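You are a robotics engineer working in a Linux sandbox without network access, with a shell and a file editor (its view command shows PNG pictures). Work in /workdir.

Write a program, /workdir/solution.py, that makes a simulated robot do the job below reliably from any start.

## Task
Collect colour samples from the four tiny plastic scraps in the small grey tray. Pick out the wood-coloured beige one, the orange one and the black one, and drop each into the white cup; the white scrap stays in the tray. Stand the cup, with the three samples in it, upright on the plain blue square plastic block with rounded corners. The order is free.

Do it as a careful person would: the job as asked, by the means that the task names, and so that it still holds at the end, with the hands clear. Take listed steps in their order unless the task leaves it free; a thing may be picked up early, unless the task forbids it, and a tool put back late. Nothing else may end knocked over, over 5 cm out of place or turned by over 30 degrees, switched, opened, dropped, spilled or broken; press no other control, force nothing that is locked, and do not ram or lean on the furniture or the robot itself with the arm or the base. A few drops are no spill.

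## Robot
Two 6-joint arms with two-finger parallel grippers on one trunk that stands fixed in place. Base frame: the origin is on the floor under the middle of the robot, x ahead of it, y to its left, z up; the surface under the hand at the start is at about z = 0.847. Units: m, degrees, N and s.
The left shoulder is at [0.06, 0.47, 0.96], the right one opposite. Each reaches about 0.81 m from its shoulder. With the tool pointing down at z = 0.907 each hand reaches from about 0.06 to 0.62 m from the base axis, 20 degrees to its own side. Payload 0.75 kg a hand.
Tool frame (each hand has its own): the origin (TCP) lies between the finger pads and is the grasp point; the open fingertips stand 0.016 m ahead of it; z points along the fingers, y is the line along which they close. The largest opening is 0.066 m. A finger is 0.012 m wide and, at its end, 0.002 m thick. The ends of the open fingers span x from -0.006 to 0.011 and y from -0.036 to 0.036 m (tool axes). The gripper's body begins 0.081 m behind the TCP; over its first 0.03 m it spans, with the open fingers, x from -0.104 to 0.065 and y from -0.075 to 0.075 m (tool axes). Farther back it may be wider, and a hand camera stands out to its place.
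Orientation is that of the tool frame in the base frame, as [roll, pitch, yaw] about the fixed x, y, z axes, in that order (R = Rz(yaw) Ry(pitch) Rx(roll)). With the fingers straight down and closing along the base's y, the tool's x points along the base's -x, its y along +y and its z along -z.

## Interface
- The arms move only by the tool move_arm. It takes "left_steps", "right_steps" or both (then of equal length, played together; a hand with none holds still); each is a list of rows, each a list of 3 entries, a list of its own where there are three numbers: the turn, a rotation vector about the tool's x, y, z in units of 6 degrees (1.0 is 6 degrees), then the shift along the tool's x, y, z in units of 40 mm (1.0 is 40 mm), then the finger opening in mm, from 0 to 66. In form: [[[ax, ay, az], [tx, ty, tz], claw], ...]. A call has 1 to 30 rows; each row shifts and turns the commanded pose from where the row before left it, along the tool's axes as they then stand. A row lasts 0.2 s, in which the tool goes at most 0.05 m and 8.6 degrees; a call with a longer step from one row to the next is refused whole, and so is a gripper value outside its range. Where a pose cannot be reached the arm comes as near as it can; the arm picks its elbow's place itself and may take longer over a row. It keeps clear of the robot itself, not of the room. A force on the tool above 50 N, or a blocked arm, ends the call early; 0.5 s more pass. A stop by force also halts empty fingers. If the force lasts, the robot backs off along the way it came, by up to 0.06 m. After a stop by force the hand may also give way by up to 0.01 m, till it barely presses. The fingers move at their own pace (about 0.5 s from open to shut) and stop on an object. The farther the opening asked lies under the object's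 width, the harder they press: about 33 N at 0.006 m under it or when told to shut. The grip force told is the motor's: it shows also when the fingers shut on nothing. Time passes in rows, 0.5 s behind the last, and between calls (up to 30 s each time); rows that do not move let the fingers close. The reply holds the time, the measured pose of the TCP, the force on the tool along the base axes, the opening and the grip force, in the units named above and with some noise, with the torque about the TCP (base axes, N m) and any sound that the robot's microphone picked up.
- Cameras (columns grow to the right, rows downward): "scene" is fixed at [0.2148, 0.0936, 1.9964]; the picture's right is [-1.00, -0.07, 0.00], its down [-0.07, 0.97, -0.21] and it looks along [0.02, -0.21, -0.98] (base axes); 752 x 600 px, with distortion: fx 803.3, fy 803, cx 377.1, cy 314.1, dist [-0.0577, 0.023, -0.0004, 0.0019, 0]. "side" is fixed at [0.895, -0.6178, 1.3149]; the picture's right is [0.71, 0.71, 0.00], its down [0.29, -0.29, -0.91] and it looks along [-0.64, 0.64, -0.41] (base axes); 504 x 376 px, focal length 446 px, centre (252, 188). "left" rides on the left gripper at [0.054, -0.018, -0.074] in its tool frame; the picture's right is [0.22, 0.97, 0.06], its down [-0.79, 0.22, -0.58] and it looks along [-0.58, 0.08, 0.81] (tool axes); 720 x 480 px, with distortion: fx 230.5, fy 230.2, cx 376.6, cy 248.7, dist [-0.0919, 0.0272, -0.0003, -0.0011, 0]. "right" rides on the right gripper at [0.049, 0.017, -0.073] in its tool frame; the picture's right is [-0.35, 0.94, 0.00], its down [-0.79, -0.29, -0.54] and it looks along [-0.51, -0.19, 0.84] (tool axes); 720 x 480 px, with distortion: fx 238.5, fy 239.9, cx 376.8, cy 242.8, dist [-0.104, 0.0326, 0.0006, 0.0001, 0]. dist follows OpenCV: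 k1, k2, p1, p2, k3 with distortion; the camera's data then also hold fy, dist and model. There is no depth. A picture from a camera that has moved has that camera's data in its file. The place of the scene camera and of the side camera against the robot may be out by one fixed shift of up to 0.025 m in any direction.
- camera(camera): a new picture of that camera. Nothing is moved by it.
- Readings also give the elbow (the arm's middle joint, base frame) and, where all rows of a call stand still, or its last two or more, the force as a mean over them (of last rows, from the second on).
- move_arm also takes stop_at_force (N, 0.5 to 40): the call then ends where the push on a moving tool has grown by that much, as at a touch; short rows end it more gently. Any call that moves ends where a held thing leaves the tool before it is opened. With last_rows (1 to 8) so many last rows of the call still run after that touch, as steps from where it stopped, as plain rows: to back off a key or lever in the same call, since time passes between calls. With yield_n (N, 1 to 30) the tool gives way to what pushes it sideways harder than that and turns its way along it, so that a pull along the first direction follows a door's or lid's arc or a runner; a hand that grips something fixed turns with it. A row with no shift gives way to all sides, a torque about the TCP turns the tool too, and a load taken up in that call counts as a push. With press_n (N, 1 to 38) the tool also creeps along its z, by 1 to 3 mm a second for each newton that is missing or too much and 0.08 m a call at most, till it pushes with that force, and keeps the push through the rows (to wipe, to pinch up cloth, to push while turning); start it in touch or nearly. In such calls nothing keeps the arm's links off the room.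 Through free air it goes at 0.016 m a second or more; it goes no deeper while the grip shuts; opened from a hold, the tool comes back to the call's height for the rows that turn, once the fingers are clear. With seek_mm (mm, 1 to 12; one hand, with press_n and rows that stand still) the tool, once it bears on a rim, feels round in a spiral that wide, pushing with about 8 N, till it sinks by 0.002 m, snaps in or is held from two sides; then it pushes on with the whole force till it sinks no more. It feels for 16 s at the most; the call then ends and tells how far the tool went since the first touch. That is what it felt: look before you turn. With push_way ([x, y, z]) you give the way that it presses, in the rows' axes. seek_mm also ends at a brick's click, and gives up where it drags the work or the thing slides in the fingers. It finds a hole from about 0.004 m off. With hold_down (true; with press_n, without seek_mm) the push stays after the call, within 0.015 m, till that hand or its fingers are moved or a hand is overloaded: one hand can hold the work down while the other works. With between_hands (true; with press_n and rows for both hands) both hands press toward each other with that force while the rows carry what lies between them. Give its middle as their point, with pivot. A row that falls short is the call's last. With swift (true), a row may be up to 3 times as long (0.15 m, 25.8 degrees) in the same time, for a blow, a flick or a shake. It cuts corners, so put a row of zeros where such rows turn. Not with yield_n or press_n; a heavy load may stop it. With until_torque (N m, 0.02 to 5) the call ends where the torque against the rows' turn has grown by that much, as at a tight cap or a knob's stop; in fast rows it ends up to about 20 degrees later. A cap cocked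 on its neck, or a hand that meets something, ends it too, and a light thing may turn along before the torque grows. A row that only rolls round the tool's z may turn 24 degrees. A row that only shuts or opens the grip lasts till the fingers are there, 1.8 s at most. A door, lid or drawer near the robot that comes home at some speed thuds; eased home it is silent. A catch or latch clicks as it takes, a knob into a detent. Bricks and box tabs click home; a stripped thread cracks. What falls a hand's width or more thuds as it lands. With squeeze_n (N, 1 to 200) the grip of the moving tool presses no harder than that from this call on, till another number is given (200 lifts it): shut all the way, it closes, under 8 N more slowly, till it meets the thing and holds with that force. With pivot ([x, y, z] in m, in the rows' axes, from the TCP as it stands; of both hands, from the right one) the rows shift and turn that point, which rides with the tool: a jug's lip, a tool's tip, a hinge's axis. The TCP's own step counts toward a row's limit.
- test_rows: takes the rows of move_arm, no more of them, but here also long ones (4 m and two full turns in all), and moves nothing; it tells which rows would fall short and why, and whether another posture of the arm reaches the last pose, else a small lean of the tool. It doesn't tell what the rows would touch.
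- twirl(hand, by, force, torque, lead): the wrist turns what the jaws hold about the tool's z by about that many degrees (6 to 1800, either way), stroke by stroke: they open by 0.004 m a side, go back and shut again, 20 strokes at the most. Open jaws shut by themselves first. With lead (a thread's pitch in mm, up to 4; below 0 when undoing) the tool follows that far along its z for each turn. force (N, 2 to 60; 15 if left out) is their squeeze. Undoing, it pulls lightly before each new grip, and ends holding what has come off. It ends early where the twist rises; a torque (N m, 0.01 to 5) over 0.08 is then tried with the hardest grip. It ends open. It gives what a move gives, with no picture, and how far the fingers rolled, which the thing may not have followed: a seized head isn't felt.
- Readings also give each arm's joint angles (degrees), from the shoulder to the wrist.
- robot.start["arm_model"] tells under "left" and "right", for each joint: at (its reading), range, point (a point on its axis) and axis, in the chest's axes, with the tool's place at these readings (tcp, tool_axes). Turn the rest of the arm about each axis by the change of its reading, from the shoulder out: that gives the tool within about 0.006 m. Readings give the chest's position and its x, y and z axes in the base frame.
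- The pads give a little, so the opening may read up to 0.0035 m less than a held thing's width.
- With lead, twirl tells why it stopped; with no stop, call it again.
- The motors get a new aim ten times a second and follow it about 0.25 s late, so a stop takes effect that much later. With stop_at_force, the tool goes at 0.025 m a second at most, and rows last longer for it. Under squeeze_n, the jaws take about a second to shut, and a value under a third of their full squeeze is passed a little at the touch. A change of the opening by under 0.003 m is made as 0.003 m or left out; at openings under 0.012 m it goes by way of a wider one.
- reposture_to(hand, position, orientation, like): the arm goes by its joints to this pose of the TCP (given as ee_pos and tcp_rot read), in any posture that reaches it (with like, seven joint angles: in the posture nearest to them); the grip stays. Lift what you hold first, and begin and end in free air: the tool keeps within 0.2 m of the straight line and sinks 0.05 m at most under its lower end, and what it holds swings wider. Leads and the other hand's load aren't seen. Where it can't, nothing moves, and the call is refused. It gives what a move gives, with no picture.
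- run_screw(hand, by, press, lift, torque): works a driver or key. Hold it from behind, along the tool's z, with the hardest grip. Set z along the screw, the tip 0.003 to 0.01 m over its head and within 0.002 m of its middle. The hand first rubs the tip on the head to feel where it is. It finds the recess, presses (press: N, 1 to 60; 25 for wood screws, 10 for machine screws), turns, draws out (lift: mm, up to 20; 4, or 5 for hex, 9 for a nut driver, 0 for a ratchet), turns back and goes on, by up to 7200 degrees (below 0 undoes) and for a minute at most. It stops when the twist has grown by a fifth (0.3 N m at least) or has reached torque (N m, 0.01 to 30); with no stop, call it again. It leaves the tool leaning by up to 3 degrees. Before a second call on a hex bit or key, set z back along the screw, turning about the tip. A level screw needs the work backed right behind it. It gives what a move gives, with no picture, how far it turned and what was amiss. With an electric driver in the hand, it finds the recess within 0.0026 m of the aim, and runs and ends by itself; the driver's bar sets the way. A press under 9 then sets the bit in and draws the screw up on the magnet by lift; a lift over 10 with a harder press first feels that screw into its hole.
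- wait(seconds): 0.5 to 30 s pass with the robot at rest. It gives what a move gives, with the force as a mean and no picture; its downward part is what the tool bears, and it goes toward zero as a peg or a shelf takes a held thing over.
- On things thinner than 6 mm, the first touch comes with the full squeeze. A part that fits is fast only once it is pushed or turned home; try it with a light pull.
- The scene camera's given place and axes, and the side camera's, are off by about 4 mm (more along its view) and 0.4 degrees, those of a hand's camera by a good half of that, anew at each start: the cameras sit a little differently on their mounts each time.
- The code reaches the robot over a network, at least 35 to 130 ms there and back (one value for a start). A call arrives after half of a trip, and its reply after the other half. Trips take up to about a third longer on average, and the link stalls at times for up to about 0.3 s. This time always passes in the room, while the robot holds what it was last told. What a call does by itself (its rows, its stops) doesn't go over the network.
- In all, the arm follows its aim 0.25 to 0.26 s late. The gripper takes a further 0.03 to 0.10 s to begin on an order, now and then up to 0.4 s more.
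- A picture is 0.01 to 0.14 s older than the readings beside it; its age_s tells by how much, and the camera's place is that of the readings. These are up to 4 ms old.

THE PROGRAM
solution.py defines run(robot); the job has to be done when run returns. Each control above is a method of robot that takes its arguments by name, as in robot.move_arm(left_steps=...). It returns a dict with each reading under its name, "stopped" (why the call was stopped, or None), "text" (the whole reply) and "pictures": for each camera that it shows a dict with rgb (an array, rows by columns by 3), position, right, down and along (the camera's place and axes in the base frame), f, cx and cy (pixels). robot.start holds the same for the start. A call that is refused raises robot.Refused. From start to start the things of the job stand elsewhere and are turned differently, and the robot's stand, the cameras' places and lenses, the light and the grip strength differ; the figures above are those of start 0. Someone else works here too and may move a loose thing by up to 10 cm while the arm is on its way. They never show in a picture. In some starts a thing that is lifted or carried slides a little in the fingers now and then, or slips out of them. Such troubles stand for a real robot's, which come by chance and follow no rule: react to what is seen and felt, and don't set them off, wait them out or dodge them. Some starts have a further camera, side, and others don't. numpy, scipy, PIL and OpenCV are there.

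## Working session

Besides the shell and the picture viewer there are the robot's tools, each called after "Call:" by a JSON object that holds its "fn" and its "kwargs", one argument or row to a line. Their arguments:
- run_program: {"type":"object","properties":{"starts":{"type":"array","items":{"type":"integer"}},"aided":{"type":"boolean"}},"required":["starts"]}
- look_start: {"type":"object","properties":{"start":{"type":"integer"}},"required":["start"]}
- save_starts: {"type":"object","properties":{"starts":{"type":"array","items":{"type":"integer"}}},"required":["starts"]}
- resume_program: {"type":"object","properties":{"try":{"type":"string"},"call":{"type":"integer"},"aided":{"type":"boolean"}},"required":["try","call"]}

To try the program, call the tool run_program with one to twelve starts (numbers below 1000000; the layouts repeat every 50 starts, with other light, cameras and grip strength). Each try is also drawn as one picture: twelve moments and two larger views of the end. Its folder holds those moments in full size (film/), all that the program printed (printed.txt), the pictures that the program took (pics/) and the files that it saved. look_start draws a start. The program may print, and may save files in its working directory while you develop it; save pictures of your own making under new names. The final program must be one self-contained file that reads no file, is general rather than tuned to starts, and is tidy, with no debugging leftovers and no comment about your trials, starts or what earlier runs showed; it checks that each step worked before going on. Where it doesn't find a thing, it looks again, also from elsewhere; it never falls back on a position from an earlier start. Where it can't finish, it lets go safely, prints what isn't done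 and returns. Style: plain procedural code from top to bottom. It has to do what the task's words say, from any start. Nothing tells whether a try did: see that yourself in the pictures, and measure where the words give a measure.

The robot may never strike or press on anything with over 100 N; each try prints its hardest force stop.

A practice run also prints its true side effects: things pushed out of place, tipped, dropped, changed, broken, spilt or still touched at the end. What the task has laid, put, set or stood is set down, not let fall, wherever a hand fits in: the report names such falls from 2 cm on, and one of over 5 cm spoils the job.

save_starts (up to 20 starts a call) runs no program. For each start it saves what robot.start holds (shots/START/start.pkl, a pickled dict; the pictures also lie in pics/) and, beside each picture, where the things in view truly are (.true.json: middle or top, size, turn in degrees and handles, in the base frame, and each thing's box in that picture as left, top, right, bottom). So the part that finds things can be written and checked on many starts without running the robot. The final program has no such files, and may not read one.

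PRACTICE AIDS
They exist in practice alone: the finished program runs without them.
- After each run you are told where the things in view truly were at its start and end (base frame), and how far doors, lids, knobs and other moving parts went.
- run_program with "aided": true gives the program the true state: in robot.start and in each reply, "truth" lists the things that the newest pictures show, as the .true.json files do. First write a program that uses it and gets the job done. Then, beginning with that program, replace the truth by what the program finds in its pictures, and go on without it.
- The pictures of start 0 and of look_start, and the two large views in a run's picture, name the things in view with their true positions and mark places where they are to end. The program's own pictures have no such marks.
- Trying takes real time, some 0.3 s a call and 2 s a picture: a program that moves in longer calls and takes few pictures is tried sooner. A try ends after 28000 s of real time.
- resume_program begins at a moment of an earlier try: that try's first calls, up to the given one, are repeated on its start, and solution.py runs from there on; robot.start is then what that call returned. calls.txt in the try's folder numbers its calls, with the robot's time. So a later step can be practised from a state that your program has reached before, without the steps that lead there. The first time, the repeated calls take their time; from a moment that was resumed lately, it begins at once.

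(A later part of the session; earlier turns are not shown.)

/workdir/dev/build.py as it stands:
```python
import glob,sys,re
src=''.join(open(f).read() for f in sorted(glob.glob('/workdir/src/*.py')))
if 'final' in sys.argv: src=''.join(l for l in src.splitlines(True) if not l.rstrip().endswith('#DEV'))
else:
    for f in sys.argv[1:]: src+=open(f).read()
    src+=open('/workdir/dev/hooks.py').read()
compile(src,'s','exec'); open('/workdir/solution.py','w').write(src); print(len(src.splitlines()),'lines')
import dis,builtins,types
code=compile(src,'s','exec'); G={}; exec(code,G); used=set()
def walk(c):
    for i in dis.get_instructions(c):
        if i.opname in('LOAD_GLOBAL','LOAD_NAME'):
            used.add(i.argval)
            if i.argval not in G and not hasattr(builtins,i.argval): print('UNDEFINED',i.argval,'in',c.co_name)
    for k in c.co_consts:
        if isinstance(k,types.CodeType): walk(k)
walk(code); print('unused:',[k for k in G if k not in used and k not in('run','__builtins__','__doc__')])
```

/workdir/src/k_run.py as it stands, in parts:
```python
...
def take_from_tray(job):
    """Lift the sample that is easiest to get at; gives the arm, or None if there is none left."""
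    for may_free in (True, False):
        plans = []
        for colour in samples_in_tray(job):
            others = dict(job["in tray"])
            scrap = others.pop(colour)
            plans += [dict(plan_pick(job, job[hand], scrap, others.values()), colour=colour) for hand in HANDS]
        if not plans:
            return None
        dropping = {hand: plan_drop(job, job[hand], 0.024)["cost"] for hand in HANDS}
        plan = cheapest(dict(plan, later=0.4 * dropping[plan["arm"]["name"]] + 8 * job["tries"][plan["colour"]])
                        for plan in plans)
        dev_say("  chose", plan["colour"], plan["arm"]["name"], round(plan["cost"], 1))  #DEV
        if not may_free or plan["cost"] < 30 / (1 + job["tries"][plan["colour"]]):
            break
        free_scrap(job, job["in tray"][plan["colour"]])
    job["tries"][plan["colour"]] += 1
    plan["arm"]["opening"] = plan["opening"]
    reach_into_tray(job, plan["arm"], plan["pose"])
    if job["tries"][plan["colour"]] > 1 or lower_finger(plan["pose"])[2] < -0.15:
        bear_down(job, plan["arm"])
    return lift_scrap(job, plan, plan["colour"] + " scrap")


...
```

```bash
cd /workdir && sed -i 's/for may_free in (True, False):/for may_free in (True, True, False):/' src/k_run.py && python3 dev/build.py final && wc solution.py && awk 'length>120' solution.py; grep -n "DEV\|dev_" solution.py; sed -n 1,520p solution.py
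```

```text
1372 lines
unused: []
 1372  7837 63794 solution.py
"""Put the beige, orange and black scraps into the cup and stand the cup on the blue block."""
import cv2
import numpy as np
from scipy import ndimage
from scipy.spatial.transform import Rotation

UP = np.array([0.0, 0.0, 1.0])
SAMPLES = ("beige", "black", "orange")


class Setback(Exception):
    """A step did not work out."""


def require(condition, trouble):
    if not condition:
        raise Setback(trouble)


# ---------------------------------------------------------------- pictures

def turn(rotvec):
    return Rotation.from_rotvec(rotvec).as_matrix()


def unit(v):
    return v / np.maximum(np.linalg.norm(v, axis=-1, keepdims=True), 1e-12)


def make_view(picture):
    """A picture with its camera and its tones: log brightness, warmth and greenness."""
    rgb = np.asarray(picture["rgb"], np.float32)
    red, green, blue = cv2.split(np.log(cv2.GaussianBlur(rgb, (0, 0), 0.7) + 10))
    axes = np.array([picture["right"], picture["down"], picture["along"]], float)
    return {"tone": cv2.merge([(red + green + blue) / 3, red - blue, green - (red + blue) / 2]),
            "free": np.ones(rgb.shape[:2], np.float32),
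            "eye": np.array(picture["position"], float),
            "axes": Rotation.from_matrix(axes).as_matrix(),
            "focal": np.array([picture["f"], picture.get("fy", picture["f"])], float),
            "centre": np.array([picture["cx"], picture["cy"]], float),
            "dist": np.array(picture.get("dist", np.zeros(5)), float)}


def distort(view, x, y):
    k1, k2, p1, p2, k3 = view["dist"]
    x, y = np.clip(x, -30, 30), np.clip(y, -30, 30)
    r2 = np.minimum(x * x + y * y, 9.0)
    gain = 1 + r2 * (k1 + r2 * (k2 + r2 * k3)) + 2 * (p1 * y + p2 * x)
    return np.stack([x * gain + p2 * r2, y * gain + p1 * r2], -1)


def project(view, points):
    q = (points - view["eye"]) @ view["axes"].T
    depth = np.maximum(q[..., 2], 1e-4)
    return distort(view, q[..., 0] / depth, q[..., 1] / depth) * view["focal"] + view["centre"]


def sample(image, pixels):
    grid = np.float32(pixels).reshape(len(pixels), -1, 2)
    return cv2.remap(image, grid, None, cv2.INTER_LINEAR).reshape(pixels.shape[:-1] + image.shape[2:])


def shifted(view, shift, rotvec, pivot):
    """The view with its camera turned about the pivot and then shifted."""
    rot = turn(rotvec)
    return dict(view, eye=pivot + rot @ (view["eye"] - pivot) + shift, axes=view["axes"] @ rot.T)


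def edge_strength(view, pixels, normals, contrast, offsets):
    """How well the tone steps across the normals suit the expected contrast, from 0 to 1.

    A contrast is three weights: brighter inside, cooler inside, and any step in brightness.
    """
    line = pixels[:, None] + offsets[:, None] * normals[:, None]
    inside, outside = line - normals[:, None], line + normals[:, None]
    step = sample(view["tone"], inside) - sample(view["tone"], outside)
    clear = np.minimum(sample(view["free"], inside), sample(view["free"], outside)) > 0.999
    raw = (contrast[:, :1] * step[..., 0] - contrast[:, 1:2] * step[..., 1]
           + contrast[:, 2:] * np.abs(step[..., 0]))
    raw = np.maximum(raw, 0) * clear
    return raw / (raw + 0.15)


def fit_edges(model, guess, mean, information, reaches):
    """Pull a model's outline onto the picture's edges, against a Gaussian prior.

    model(values, like) gives the view, the outline's points, points 1 mm outside them and
    their contrasts; like fixes which points are visible. Gives the values, their information,
    the share of the visible outline that lies on edges and the share that is visible.
    """
    values = np.array(guess, float)
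    for reach in reaches:
        view, points, beyond, contrast = model(values, values)
        pixels = project(view, points)
        normals = unit(project(view, beyond) - pixels)
        blur = np.maximum(0.55 * np.linalg.norm(project(view, beyond) - pixels, axis=1), 1)
        offsets = np.linspace(-reach, reach, 4 * int(np.ceil(reach)) + 1)
        strength = edge_strength(view, pixels, normals, contrast, offsets)
        votes = ndimage.uniform_filter1d(strength, 3, axis=0) * np.exp(-0.5 * (offsets / reach) ** 2)
        peak = votes.argmax(1)
        near = np.abs(offsets - offsets[peak][:, None]) < 1.3
        best = (strength * near).max(1)
        pull = np.maximum(strength - 0.75 * best[:, None], 0) * near + 1e-9
        gap = pull @ offsets / pull.sum(1)
        slopes = []
        for nudge in np.eye(len(values)) * 1e-5:
            moved = project(*model(values + nudge, values)[:2])
            slopes.append(((moved - pixels) * normals).sum(1) / 1e-5)
        slopes = np.array(slopes).T
        visible = sample(view["free"], pixels) > 0.999
        change = np.zeros(len(values))
        for scale in (reach, reach / 2, reach / 3, reach / 4):
            miss = (gap - slopes @ change) / np.maximum(scale, 0.6 * blur)
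            weight = 0.6 * np.minimum(best, 0.5) * visible / (blur * (1 + miss ** 2)) ** 2
            total = information + slopes.T @ (slopes * weight[:, None])
            change = np.linalg.solve(total, slopes.T @ (weight * gap) + information @ (mean - values))
        values += change
    on_edge = visible & (np.abs(gap - slopes @ change) < blur) & (best > 0.25)
    return values, total, on_edge.sum() / max(visible.sum(), 1), visible.mean()


# ---------------------------------------------------------------- fingers

TIP = np.array([0.0033, 0.0, 0.016])    # middle of the fingertips in the tool frame


def finger_edge(back, side, opening, camera_side, outer):
    """Points on one long edge of a wedge-shaped finger, so far back from its tip."""
    x = 0.0078 + 0.206 * back if camera_side else -0.0009 - 0.355 * back
    if camera_side:
        x = x + np.clip(back - 0.054, 0, 0.008)
    y = np.minimum(0.0018 + 0.427 * back, 0.028) if outer else 0.095 * back - 0.0001
    return np.stack([x, side * (opening / 2 + y), TIP[2] - back], -1)


def find_camera_mount(view, opening, mean, information):
    """Correct a hand camera's place in the tool frame by the outline of the fingers."""
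    back = np.linspace(0.001, 0.046, 16)
    lines = []
    for side in (-1, 1):
        lines += [finger_edge(back, side, opening, True, True),
                  finger_edge(back, side, opening, False, False),
                  np.linspace([0, side * opening / 2, 0.0144], [0.006, side * opening / 2, 0.0144], 5)]
    points = np.vstack(lines)
    along = np.vstack([np.tile(unit(line[-1] - line[0]), (len(line), 1)) for line in lines])
    core = np.sign(points) * [0, opening / 2 + 0.005, 0] + [0.002, 0, -0.005]
    outward = unit(np.cross(along, points - view["eye"]))
    outward *= np.sign(((points - core) * outward).sum(1))[:, None]
    contrast = np.tile([-1.0, 0, 0], (len(points), 1))

    def model(values, _):
        return shifted(view, values[:3], values[3:], view["eye"]), points, points + 1e-3 * outward, contrast

    return fit_edges(model, mean, mean, information, (20, 12, 8, 5, 3, 2))


def mask_fingers(view, opening):
    """Mark what the fingers hide in a view that is given in the tool frame."""
    hidden = np.zeros(view["free"].shape, np.uint8)
    for side in (-1, 1):
        for start in np.arange(0, 0.075, 0.005):
            back = np.array([start, start + 0.005])
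            corners = np.vstack([finger_edge(back, side, opening, a, b) for a in (0, 1) for b in (0, 1)])
            pixels = np.int32(np.clip(project(view, corners), -2000, 2000))
            cv2.fillConvexPoly(hidden, cv2.convexHull(pixels), 1)
    view["free"] = np.float32(1 - cv2.dilate(hidden, np.ones((7, 7), np.uint8)))


# ---------------------------------------------------------------- tray, cup and block

# A size is half the length, half the width and the height. The radii of the corners and of
# the top edge (lip) are shares of the half width; taper is the foot's width over the top's.
SHAPES = {
    "tray": {"size": (0.070, 0.045, 0.045), "corner": 0.215, "lip": 0.029, "taper": 1.0,
             "contrast": (0, 1, 0.3)},
    "cup": {"size": (0.0385, 0.0385, 0.075), "corner": 1.0, "lip": 0.043, "taper": 0.8,
            "contrast": (0.6, 1, 0)},
    "block": {"size": (0.055, 0.055, 0.030), "corner": 0.23, "lip": 0.04, "taper": 1.0,
              "contrast": (0, 0.6, 0)},
}
FLOOR = 0.004       # thickness of the tray's and the cup's floor
CUP_FLOOR = 0.74    # radius of the cup's floor over that of its rim


def ring(kind, size):
    """Points and outward normals round a thing's top, in its own frame."""
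    radius = SHAPES[kind]["corner"] * size[1]
    core = np.array(size[:2]) - radius
    signs = np.array([[1, 1], [-1, 1], [-1, -1], [1, -1], [1, 1]])
    bent, straight = (16, 0) if kind == "cup" else (3, 14)
    points, normals = [], []
    for k in range(4):
        angles = np.pi / 2 * (k + np.r_[(np.arange(bent) + 0.5) / bent, np.ones(straight)])
        share = np.r_[np.zeros(bent), (np.arange(straight) + 0.5) / max(straight, 1)][:, None]
        normals.append(np.stack([np.cos(angles), np.sin(angles)], -1))
        points.append(core * (signs[k] + share * (signs[k + 1] - signs[k])) + radius * normals[-1])
    return np.vstack(points), np.vstack(normals)


def to_room(thing, points):
    return points @ turn(UP * thing["yaw"]).T + thing["foot"]


def to_thing(thing, points):
    return (points - thing["foot"]) @ turn(UP * thing["yaw"])


def raised(points, height):
    return np.concatenate([points, np.full(points.shape[:-1] + (1,), height)], -1)


def outline(thing, eye):
    """The edges of a thing that show from an eye given in its own frame."""
    kind, shape = thing["kind"], SHAPES[thing["kind"]]
    flat, normals = ring(kind, thing["size"])
    usual, height = ring(kind, shape["size"])[0], shape["size"][2]
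    outward = raised(normals, 0.0)
    flare = (1 - shape["taper"]) * (eye[2] / height - 1)
    facing = ((eye[:2] - usual * (1 + flare)) * normals).sum(1) / max(eye[2] - height, 0.01)
    wall_shows = facing > 0
    lip = shape["lip"] * thing["size"][1]
    rim = raised(flat - lip * normals, thing["size"][2] - lip)
    across = unit(np.cross(np.cross(UP, outward), eye - rim))
    at_rim, at_foot = ((1, 0.2, 0), (0.5, -0.5, 0)) if thing["on block"] else (shape["contrast"], (0, 0.8, 0.2))
    parts = [(rim + lip * across, across, at_rim, ~wall_shows),
             (raised(flat * shape["taper"], 0.001), outward, at_foot, wall_shows)]
    if kind != "block":
        parts += [(rim + lip * across, across, (1, 0.3, 0), wall_shows),
                  (rim - lip * across, across, (-1, 0, 0), (facing > -0.15) | (kind == "tray"))]
    if kind == "cup":
        sight = usual * CUP_FLOOR + (eye[:2] - usual * CUP_FLOOR) * height / max(eye[2], height)
        parts.append((raised(flat * CUP_FLOOR, FLOOR), outward, (-1, 0, 0),
                      np.linalg.norm(sight, axis=1) < 0.85 * shape["size"][0]))
    points = np.vstack([points[shows] for points, _, _, shows in parts])
    beyond = points + 1e-3 * np.vstack([way[shows] for _, way, _, shows in parts])
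    contrast = np.vstack([np.tile(contrast, (shows.sum(), 1)) for _, _, contrast, shows in parts])
    return to_room(thing, points), to_room(thing, beyond), contrast


# ---------------------------------------------------------------- where things are

# One Kalman filter holds the bench's height, each thing's place, turn and size, and how far
# each camera truly is from its reading (a shift and a turn; for a hand, about its TCP).
SLOTS = {name: np.arange(1 + 6 * k, 7 + 6 * k)
         for k, name in enumerate(("scene", "left", "right", "tray", "cup", "block"))}
WORK_AREA = (np.array([0.18, -0.66]), np.array([0.74, 0.56]))
WAYS = np.stack([np.cos(np.arange(24) * np.pi / 12), np.sin(np.arange(24) * np.pi / 12)], -1)


def first_belief():
    mean, cov = np.zeros(37), np.zeros((37, 37))
    mean[0], cov[0, 0] = 0.85, 0.007 ** 2
    hand = [0.005, 0.005, 0.003] + [0.045] * 3
    spreads = {"scene": [0.011] * 3 + [0.006] * 3, "left": hand, "right": hand,
               "tray": [1, 1, 3, 0.004, 0.003, 0.0023],
               "cup": [1, 1, 1e-3, 1e-5, 1e-5, 3e-4],
               "block": [1, 1, 3, 1e-4, 1e-4, 0.0013]}
    for name, slot in SLOTS.items():
        cov[slot, slot] = np.square(spreads[name])
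    for kind, shape in SHAPES.items():
        slot = SLOTS[kind]
        mean[slot] = np.r_[0.4, 0, 0, shape["size"]]
        if kind != "tray":
            cov[np.ix_(slot[3:], slot[3:])] += 0.05 ** 2 * np.outer(shape["size"], shape["size"])
    return mean, cov


def thing_from(job, kind, mean):
    values, block = mean[SLOTS[kind]], job["mean"][SLOTS["block"]]
    on_block = kind == "cup" and "block" in job["seen"] and np.linalg.norm(values[:2] - block[:2]) < block[3] + 0.01
    return {"kind": kind, "foot": np.r_[values[:2], mean[0] + on_block * block[5]], "yaw": values[2],
            "size": values[3:], "on block": on_block}


def known(job, kind):
    return thing_from(job, kind, job["mean"])


def top_of(thing):
    return thing["foot"] + UP * thing["size"][2]


def corrected(view, mean):
    error = mean[SLOTS[view["name"]]]
    return shifted(view, error[:3], error[3:], view["pivot"])


def plan_view(view, low, high, height, step):
    """A level grid of points, the picture's tones there, and where the picture shows them."""
    grid = np.stack(np.meshgrid(np.arange(low[0], high[0], step), np.arange(low[1], high[1], step),
                                indexing="ij"), -1)
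    pixels = project(view, raised(grid, height))
    return grid, sample(view["tone"], pixels), sample(view["free"], pixels) > 0.999


def edge_maps(view, thing, low, high, height, step):
    """For 24 outward directions, how near each point of a level grid is to a fitting edge."""
    grid, tone, shown = plan_view(view, low, high, height, step)
    kind = thing["kind"]
    shade = {"tray": 0.15, "cup": 0.6, "block": 0.0}[kind] * tone[..., 0] - (not thing["on block"]) * tone[..., 1]
    slope = np.stack(np.gradient(shade), -1) * ndimage.binary_erosion(shown)[..., None]
    size = np.linalg.norm(slope, axis=-1)
    maps = []
    for way in WAYS:
        match = np.maximum(-slope @ way / (size + 1e-6), 0) ** 6
        edge = np.float32(match * size / (size + (0.3 if kind == "block" else 0.1)))
        maps.append(cv2.blur(cv2.dilate(edge, np.ones((5, 5))), (3, 3)))
    return grid, np.array(maps)


def likely_places(view, thing, low, high, count):
    """Places and turns at which the picture has edges like those of a thing's silhouette."""
    step = 0.0025
    grid, edges = edge_maps(view, thing, low, high, top_of(thing)[2], step)
    if thing["kind"] != "cup":
        wall_shows = np.moveaxis((view["eye"][:2] - grid) @ WAYS.T, -1, 0) > 0
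        edges = np.where(wall_shows, edge_maps(view, thing, low, high, thing["foot"][2], step)[1], edges)
    rows, columns = grid.shape[:2]
    edges = np.pad(edges, ((0, 0), (48, 48), (48, 48)))
    flat, normals = ring(thing["kind"], thing["size"])
    yaws = np.radians(np.arange(0, {"tray": 180, "cup": 1, "block": 90}[thing["kind"]], 7.5))
    scores = np.zeros((len(yaws), rows, columns), np.float32)
    for score, yaw in zip(scores, yaws):
        cells = np.int32(np.round(flat @ turn(UP * yaw)[:2, :2].T / step)) + 48
        ways = np.int32(np.round((np.arctan2(normals[:, 1], normals[:, 0]) + yaw) * 12 / np.pi)) % 24
        for (i, j), way in zip(cells, ways):
            score += edges[way, i:i + rows, j:j + columns]
    places = []
    for _ in range(count):
        k, i, j = np.unravel_index(scores.argmax(), scores.shape)
        places.append(np.r_[grid[i, j], yaws[k]])
        scores[:, max(i - 5, 0):i + 6, max(j - 5, 0):j + 6] = 0
    return places


def colours(view, thing):
    """The tone of a thing's top, and of its rim, against the tone around it."""
    flat = ring(thing["kind"], thing["size"])[0]
    tones = []
    for scales in ((0.3, 0.5, 0.7), (0.96,), (1.3, 1.6, 1.9)):
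        pixels = project(view, to_room(thing, raised(np.vstack([flat * s for s in scales]), thing["size"][2])))
        shown = sample(view["free"], pixels) > 0.999
        tones.append(np.median(sample(view["tone"], pixels)[shown], 0) if shown.any() else np.zeros(3))
    return tones[0] - tones[2], tones[1] - tones[2]


def has_its_colour(view, thing):
    top, rim = colours(view, thing)
    if thing["kind"] == "block":
        return top[1] < -0.35 and top[2] < 0.25
    if thing["kind"] == "cup":
        return rim[0] > 0.05 and (rim[1] < 0 or thing["on block"])
    return top[0] < 0.25 and rim[1] < 0 and top[2] < 0.2


def fit_thing(job, view, kind, guess, freedom):
    """Fit a thing that may have moved by about so much; gives the belief that would follow."""
    slot = SLOTS[kind]
    used = np.r_[0, SLOTS[view["name"]], slot]
    cov = job["cov"].copy()
    cov[slot[:3], slot[:3]] += np.square([freedom, freedom, 0 if kind == "cup" else 10 * freedom])
    information = np.linalg.inv(cov[np.ix_(used, used)])

    def unpack(values):
        mean = job["mean"].copy()
        mean[used] = values
        return corrected(view, mean), thing_from(job, kind, mean)

    def model(values, like):
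        (seen, thing), (seen_like, thing_like) = unpack(values), unpack(like)
        return (seen,) + outline(thing, to_thing(thing_like, seen_like["eye"]))

    reaches = (18, 12, 8, 6, 4, 3, 2) if view["name"] in ("left", "right") else (8, 6, 4, 3, 2, 2)
    values, total, match, visible = fit_edges(model, guess[used], job["mean"][used], information, reaches)
    change = values - job["mean"][used]
    gain = cov[:, used] @ information
    rival = {"tray": "block", "block": "tray"}.get(kind)
    taken = rival in job["seen"] and np.linalg.norm(values[7:9] - job["mean"][SLOTS[rival][:2]]) < 0.06
    expected = kind in job["seen"] and freedom < 0.01
    recognised = visible > 0.15 if expected else visible > 0.35 and has_its_colour(*unpack(values))
    plausible = change @ information @ change < 30 and recognised and not taken
    return {"mean": job["mean"] + gain @ change,
            "cov": cov - gain @ (cov[np.ix_(used, used)] - np.linalg.inv(total)) @ gain.T,
            "score": (match - 0.3 * (1 - visible)) * plausible}


def free_beside(view, thing):
    """The part of a view that is still free with a thing in it."""
    flat = ring(thing["kind"], thing["size"] + 0.003)[0]
    hull = np.vstack([raised(flat, thing["size"][2]), raised(flat * SHAPES[thing["kind"]]["taper"], 0)])
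    pixels = np.int32(np.clip(project(view, to_room(thing, hull)), -2000, 2000))
    return cv2.fillConvexPoly(view["free"].copy(), cv2.convexHull(pixels), 0)


def locate(job, view, kind):
    """Find a thing in a view, where it was or anywhere else, and update the belief."""
    slot = SLOTS[kind]
    if kind == "block" and view["cup"]:
        view = dict(view, free=free_beside(corrected(view, job["mean"]), view["cup"]))
    fits = [fit_thing(job, view, kind, job["mean"], 0.0007)] if kind in job["seen"] else []
    if not fits or fits[0]["score"] < 0.75:
        low, high = WORK_AREA
        if view["name"] in ("left", "right"):
            low, high = view["eye"][:2] - 0.28, view["eye"][:2] + 0.28
        period = np.pi if kind == "tray" else np.pi / 2
        thing = dict(known(job, kind), **{"foot": UP * job["mean"][0], "on block": False})
        places = likely_places(corrected(view, job["mean"]), thing, low, high, 4)
        if kind == "cup" and "block" in job["seen"]:
            top = top_of(known(job, "block"))
            thing.update({"foot": top, "on block": True})
            places += likely_places(corrected(view, job["mean"]), thing, top[:2] - 0.06, top[:2] + 0.06, 1)
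        loose = []
        for place in places:
            guess = job["mean"].copy()
            place[2] -= period * np.round((place[2] - guess[slot[2]]) / period)
            guess[slot[:3]] = place
            loose.append(fit_thing(job, view, kind, guess, 0.1))
        moved = max(loose, key=lambda fit: fit["score"])
        fits += [fit_thing(job, view, kind, moved["mean"], 0.0007), dict(moved, score=moved["score"] - 0.06)]
    best = max(fits, key=lambda fit: fit["score"])
    unmoved = kind in job["seen"] and np.abs(best["mean"] - job["mean"])[slot[:2]].max() < 0.005
    if best["score"] < (0.42 if unmoved else 0.5 if kind == "cup" else 0.6):
        return False
    job["mean"], job["cov"] = best["mean"], (best["cov"] + best["cov"].T) / 2
    job["seen"].add(kind)
    return True


# ---------------------------------------------------------------- scraps

WALL = 0.003
SCRAP_RADIUS = 0.008
SCRAP_HEIGHT = 0.012
LEAST_AREA = {"orange": 28, "beige": 18, "white": 28, "black": 30}      # square millimetres


def edge_distance(thing, flat):
    """How far points, in a thing's own frame, lie outside the outline of its top."""
    radius = SHAPES[thing["kind"]]["corner"] * thing["size"][1]
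    over = np.abs(flat[..., :2]) - (thing["size"][:2] - radius)
    return np.linalg.norm(np.maximum(over, 0), axis=-1) + np.minimum(over.max(-1), 0) - radius


def room_inside(holder, points):
    """How far points, in the frame of the tray or the cup, lie inside its wall."""
    narrowing = (1 - SHAPES[holder["kind"]]["taper"]) * holder["size"][0] / holder["size"][2]
    return narrowing * np.minimum(points[..., 2] - holder["size"][2], 0) - WALL - edge_distance(holder, points)


def running_median(image, shown, rows, columns):
    """The median of the shown cells at the given offsets from each cell."""
    pad = max(np.abs(rows).max(), np.abs(columns).max())
    padded = np.pad(np.where(shown, image, np.inf), pad, constant_values=np.inf)
    stack = np.sort([padded[pad + i:pad + i + image.shape[0], pad + j:pad + j + image.shape[1]]
                     for i in rows for j in columns], axis=0)
    middle = np.take_along_axis(stack, np.isfinite(stack).sum(0)[None] // 2, 0)[0]
    return np.where(shown, middle, image)


def standing_out(image, shown):
    """By how much each cell lies above and below its surroundings; long bands don't count."""
    wide, long = np.arange(-15, 16, 3), np.arange(-28, 29, 2)
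    grounds = [running_median(image, shown, *offsets) for offsets in ((wide, wide), (long, [0]), ([0], long))]
    return image - np.max(grounds, 0), np.min(grounds, 0) - image


def ramp(values, low, high):
    return np.clip((values - low) / (high - low), 0, 1)


def hollows(image, shown, outlets):
    """How deep each cell lies in a hollow of a scrap's size that is open along at most so many lines."""
    padded = np.pad(np.where(shown, image, -99), 12, constant_values=-99)
    lines = (np.ones((1, 23)), np.ones((23, 1)), np.eye(17), np.eye(17)[::-1])
    brims = np.sort([ndimage.grey_closing(padded, footprint=line) for line in lines], 0)
    return brims[outlets, 12:-12, 12:-12] - image


def likeness(colour, tone, shown, kind):
    """How much each cell looks like a part of the scrap of a colour, from 0 to 1."""
    if colour == "orange":
        return ramp(standing_out(tone[..., 1] - 2.5 * tone[..., 2], shown)[0], 0.4, 0.65)
    if colour == "beige":
        return ramp(standing_out(tone[..., 1], shown)[0], 0.1, 0.25)
    light, dark = standing_out(tone[..., 0], shown)
    if colour == "white":
        return ramp(light, 0.04, 0.14) * ramp(ndimage.white_tophat(tone[..., 0], 13), 0.15, 0.3)
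    return ramp(dark, 0.15, 0.4) * ramp(hollows(tone[..., 0], shown, int(kind == "tray")), 0.2, 0.45)


def find_scraps(view, holder):
    """For each colour, the likeliest place in the tray or the cup, in its own frame, and the area seen."""
    axes = [np.arange(-half, half, 0.001) for half in holder["size"][:2]]
    middle = FLOOR + SCRAP_HEIGHT / 2
    grid = raised(np.stack(np.meshgrid(*axes, indexing="ij"), -1), middle)
    pixels = project(view, to_room(holder, grid))
    sight = to_thing(holder, view["eye"]) - grid
    at_rim = grid + sight * (holder["size"][2] - middle) / sight[..., 2:]
    room = room_inside(holder, grid)
    shown = (sample(view["free"], pixels) > 0.999) & (room > -0.002) & (room_inside(holder, at_rim) > 0.001)
    tone, found, unclaimed = sample(view["tone"], pixels), {}, shown.copy()
    for colour, least in LEAST_AREA.items():
        sign = likeness(colour, tone, shown, holder["kind"]) * unclaimed
        centre = grid.reshape(-1, 3)[(ndimage.gaussian_filter(sign, 5, mode="constant") * (room > 0.004)).argmax()]
        for _ in range(3):
            weight = sign * (np.linalg.norm(grid - centre, axis=-1) < 0.012) + 1e-9
            centre = np.tensordot(weight, grid, 2) / weight.sum()
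        no_shadow = ramp(room_inside(holder, centre), 0.003, 0.007) if colour == "black" else 1
        found[colour] = {"at": centre, "area": weight.sum() * no_shadow}
        if weight.sum() > least:
            hull = cv2.convexHull(cv2.findNonZero(np.uint8(weight > weight.max() / 3)))
            covered = cv2.fillConvexPoly(np.zeros(shown.shape, np.uint8), hull, 1)
            covered = ndimage.distance_transform_edt(1 - covered) < 3.2
            tone[covered, 1] = np.median(tone[shown, 1])
            unclaimed &= ~covered
    return found


# ---------------------------------------------------------------- moving the arms
```

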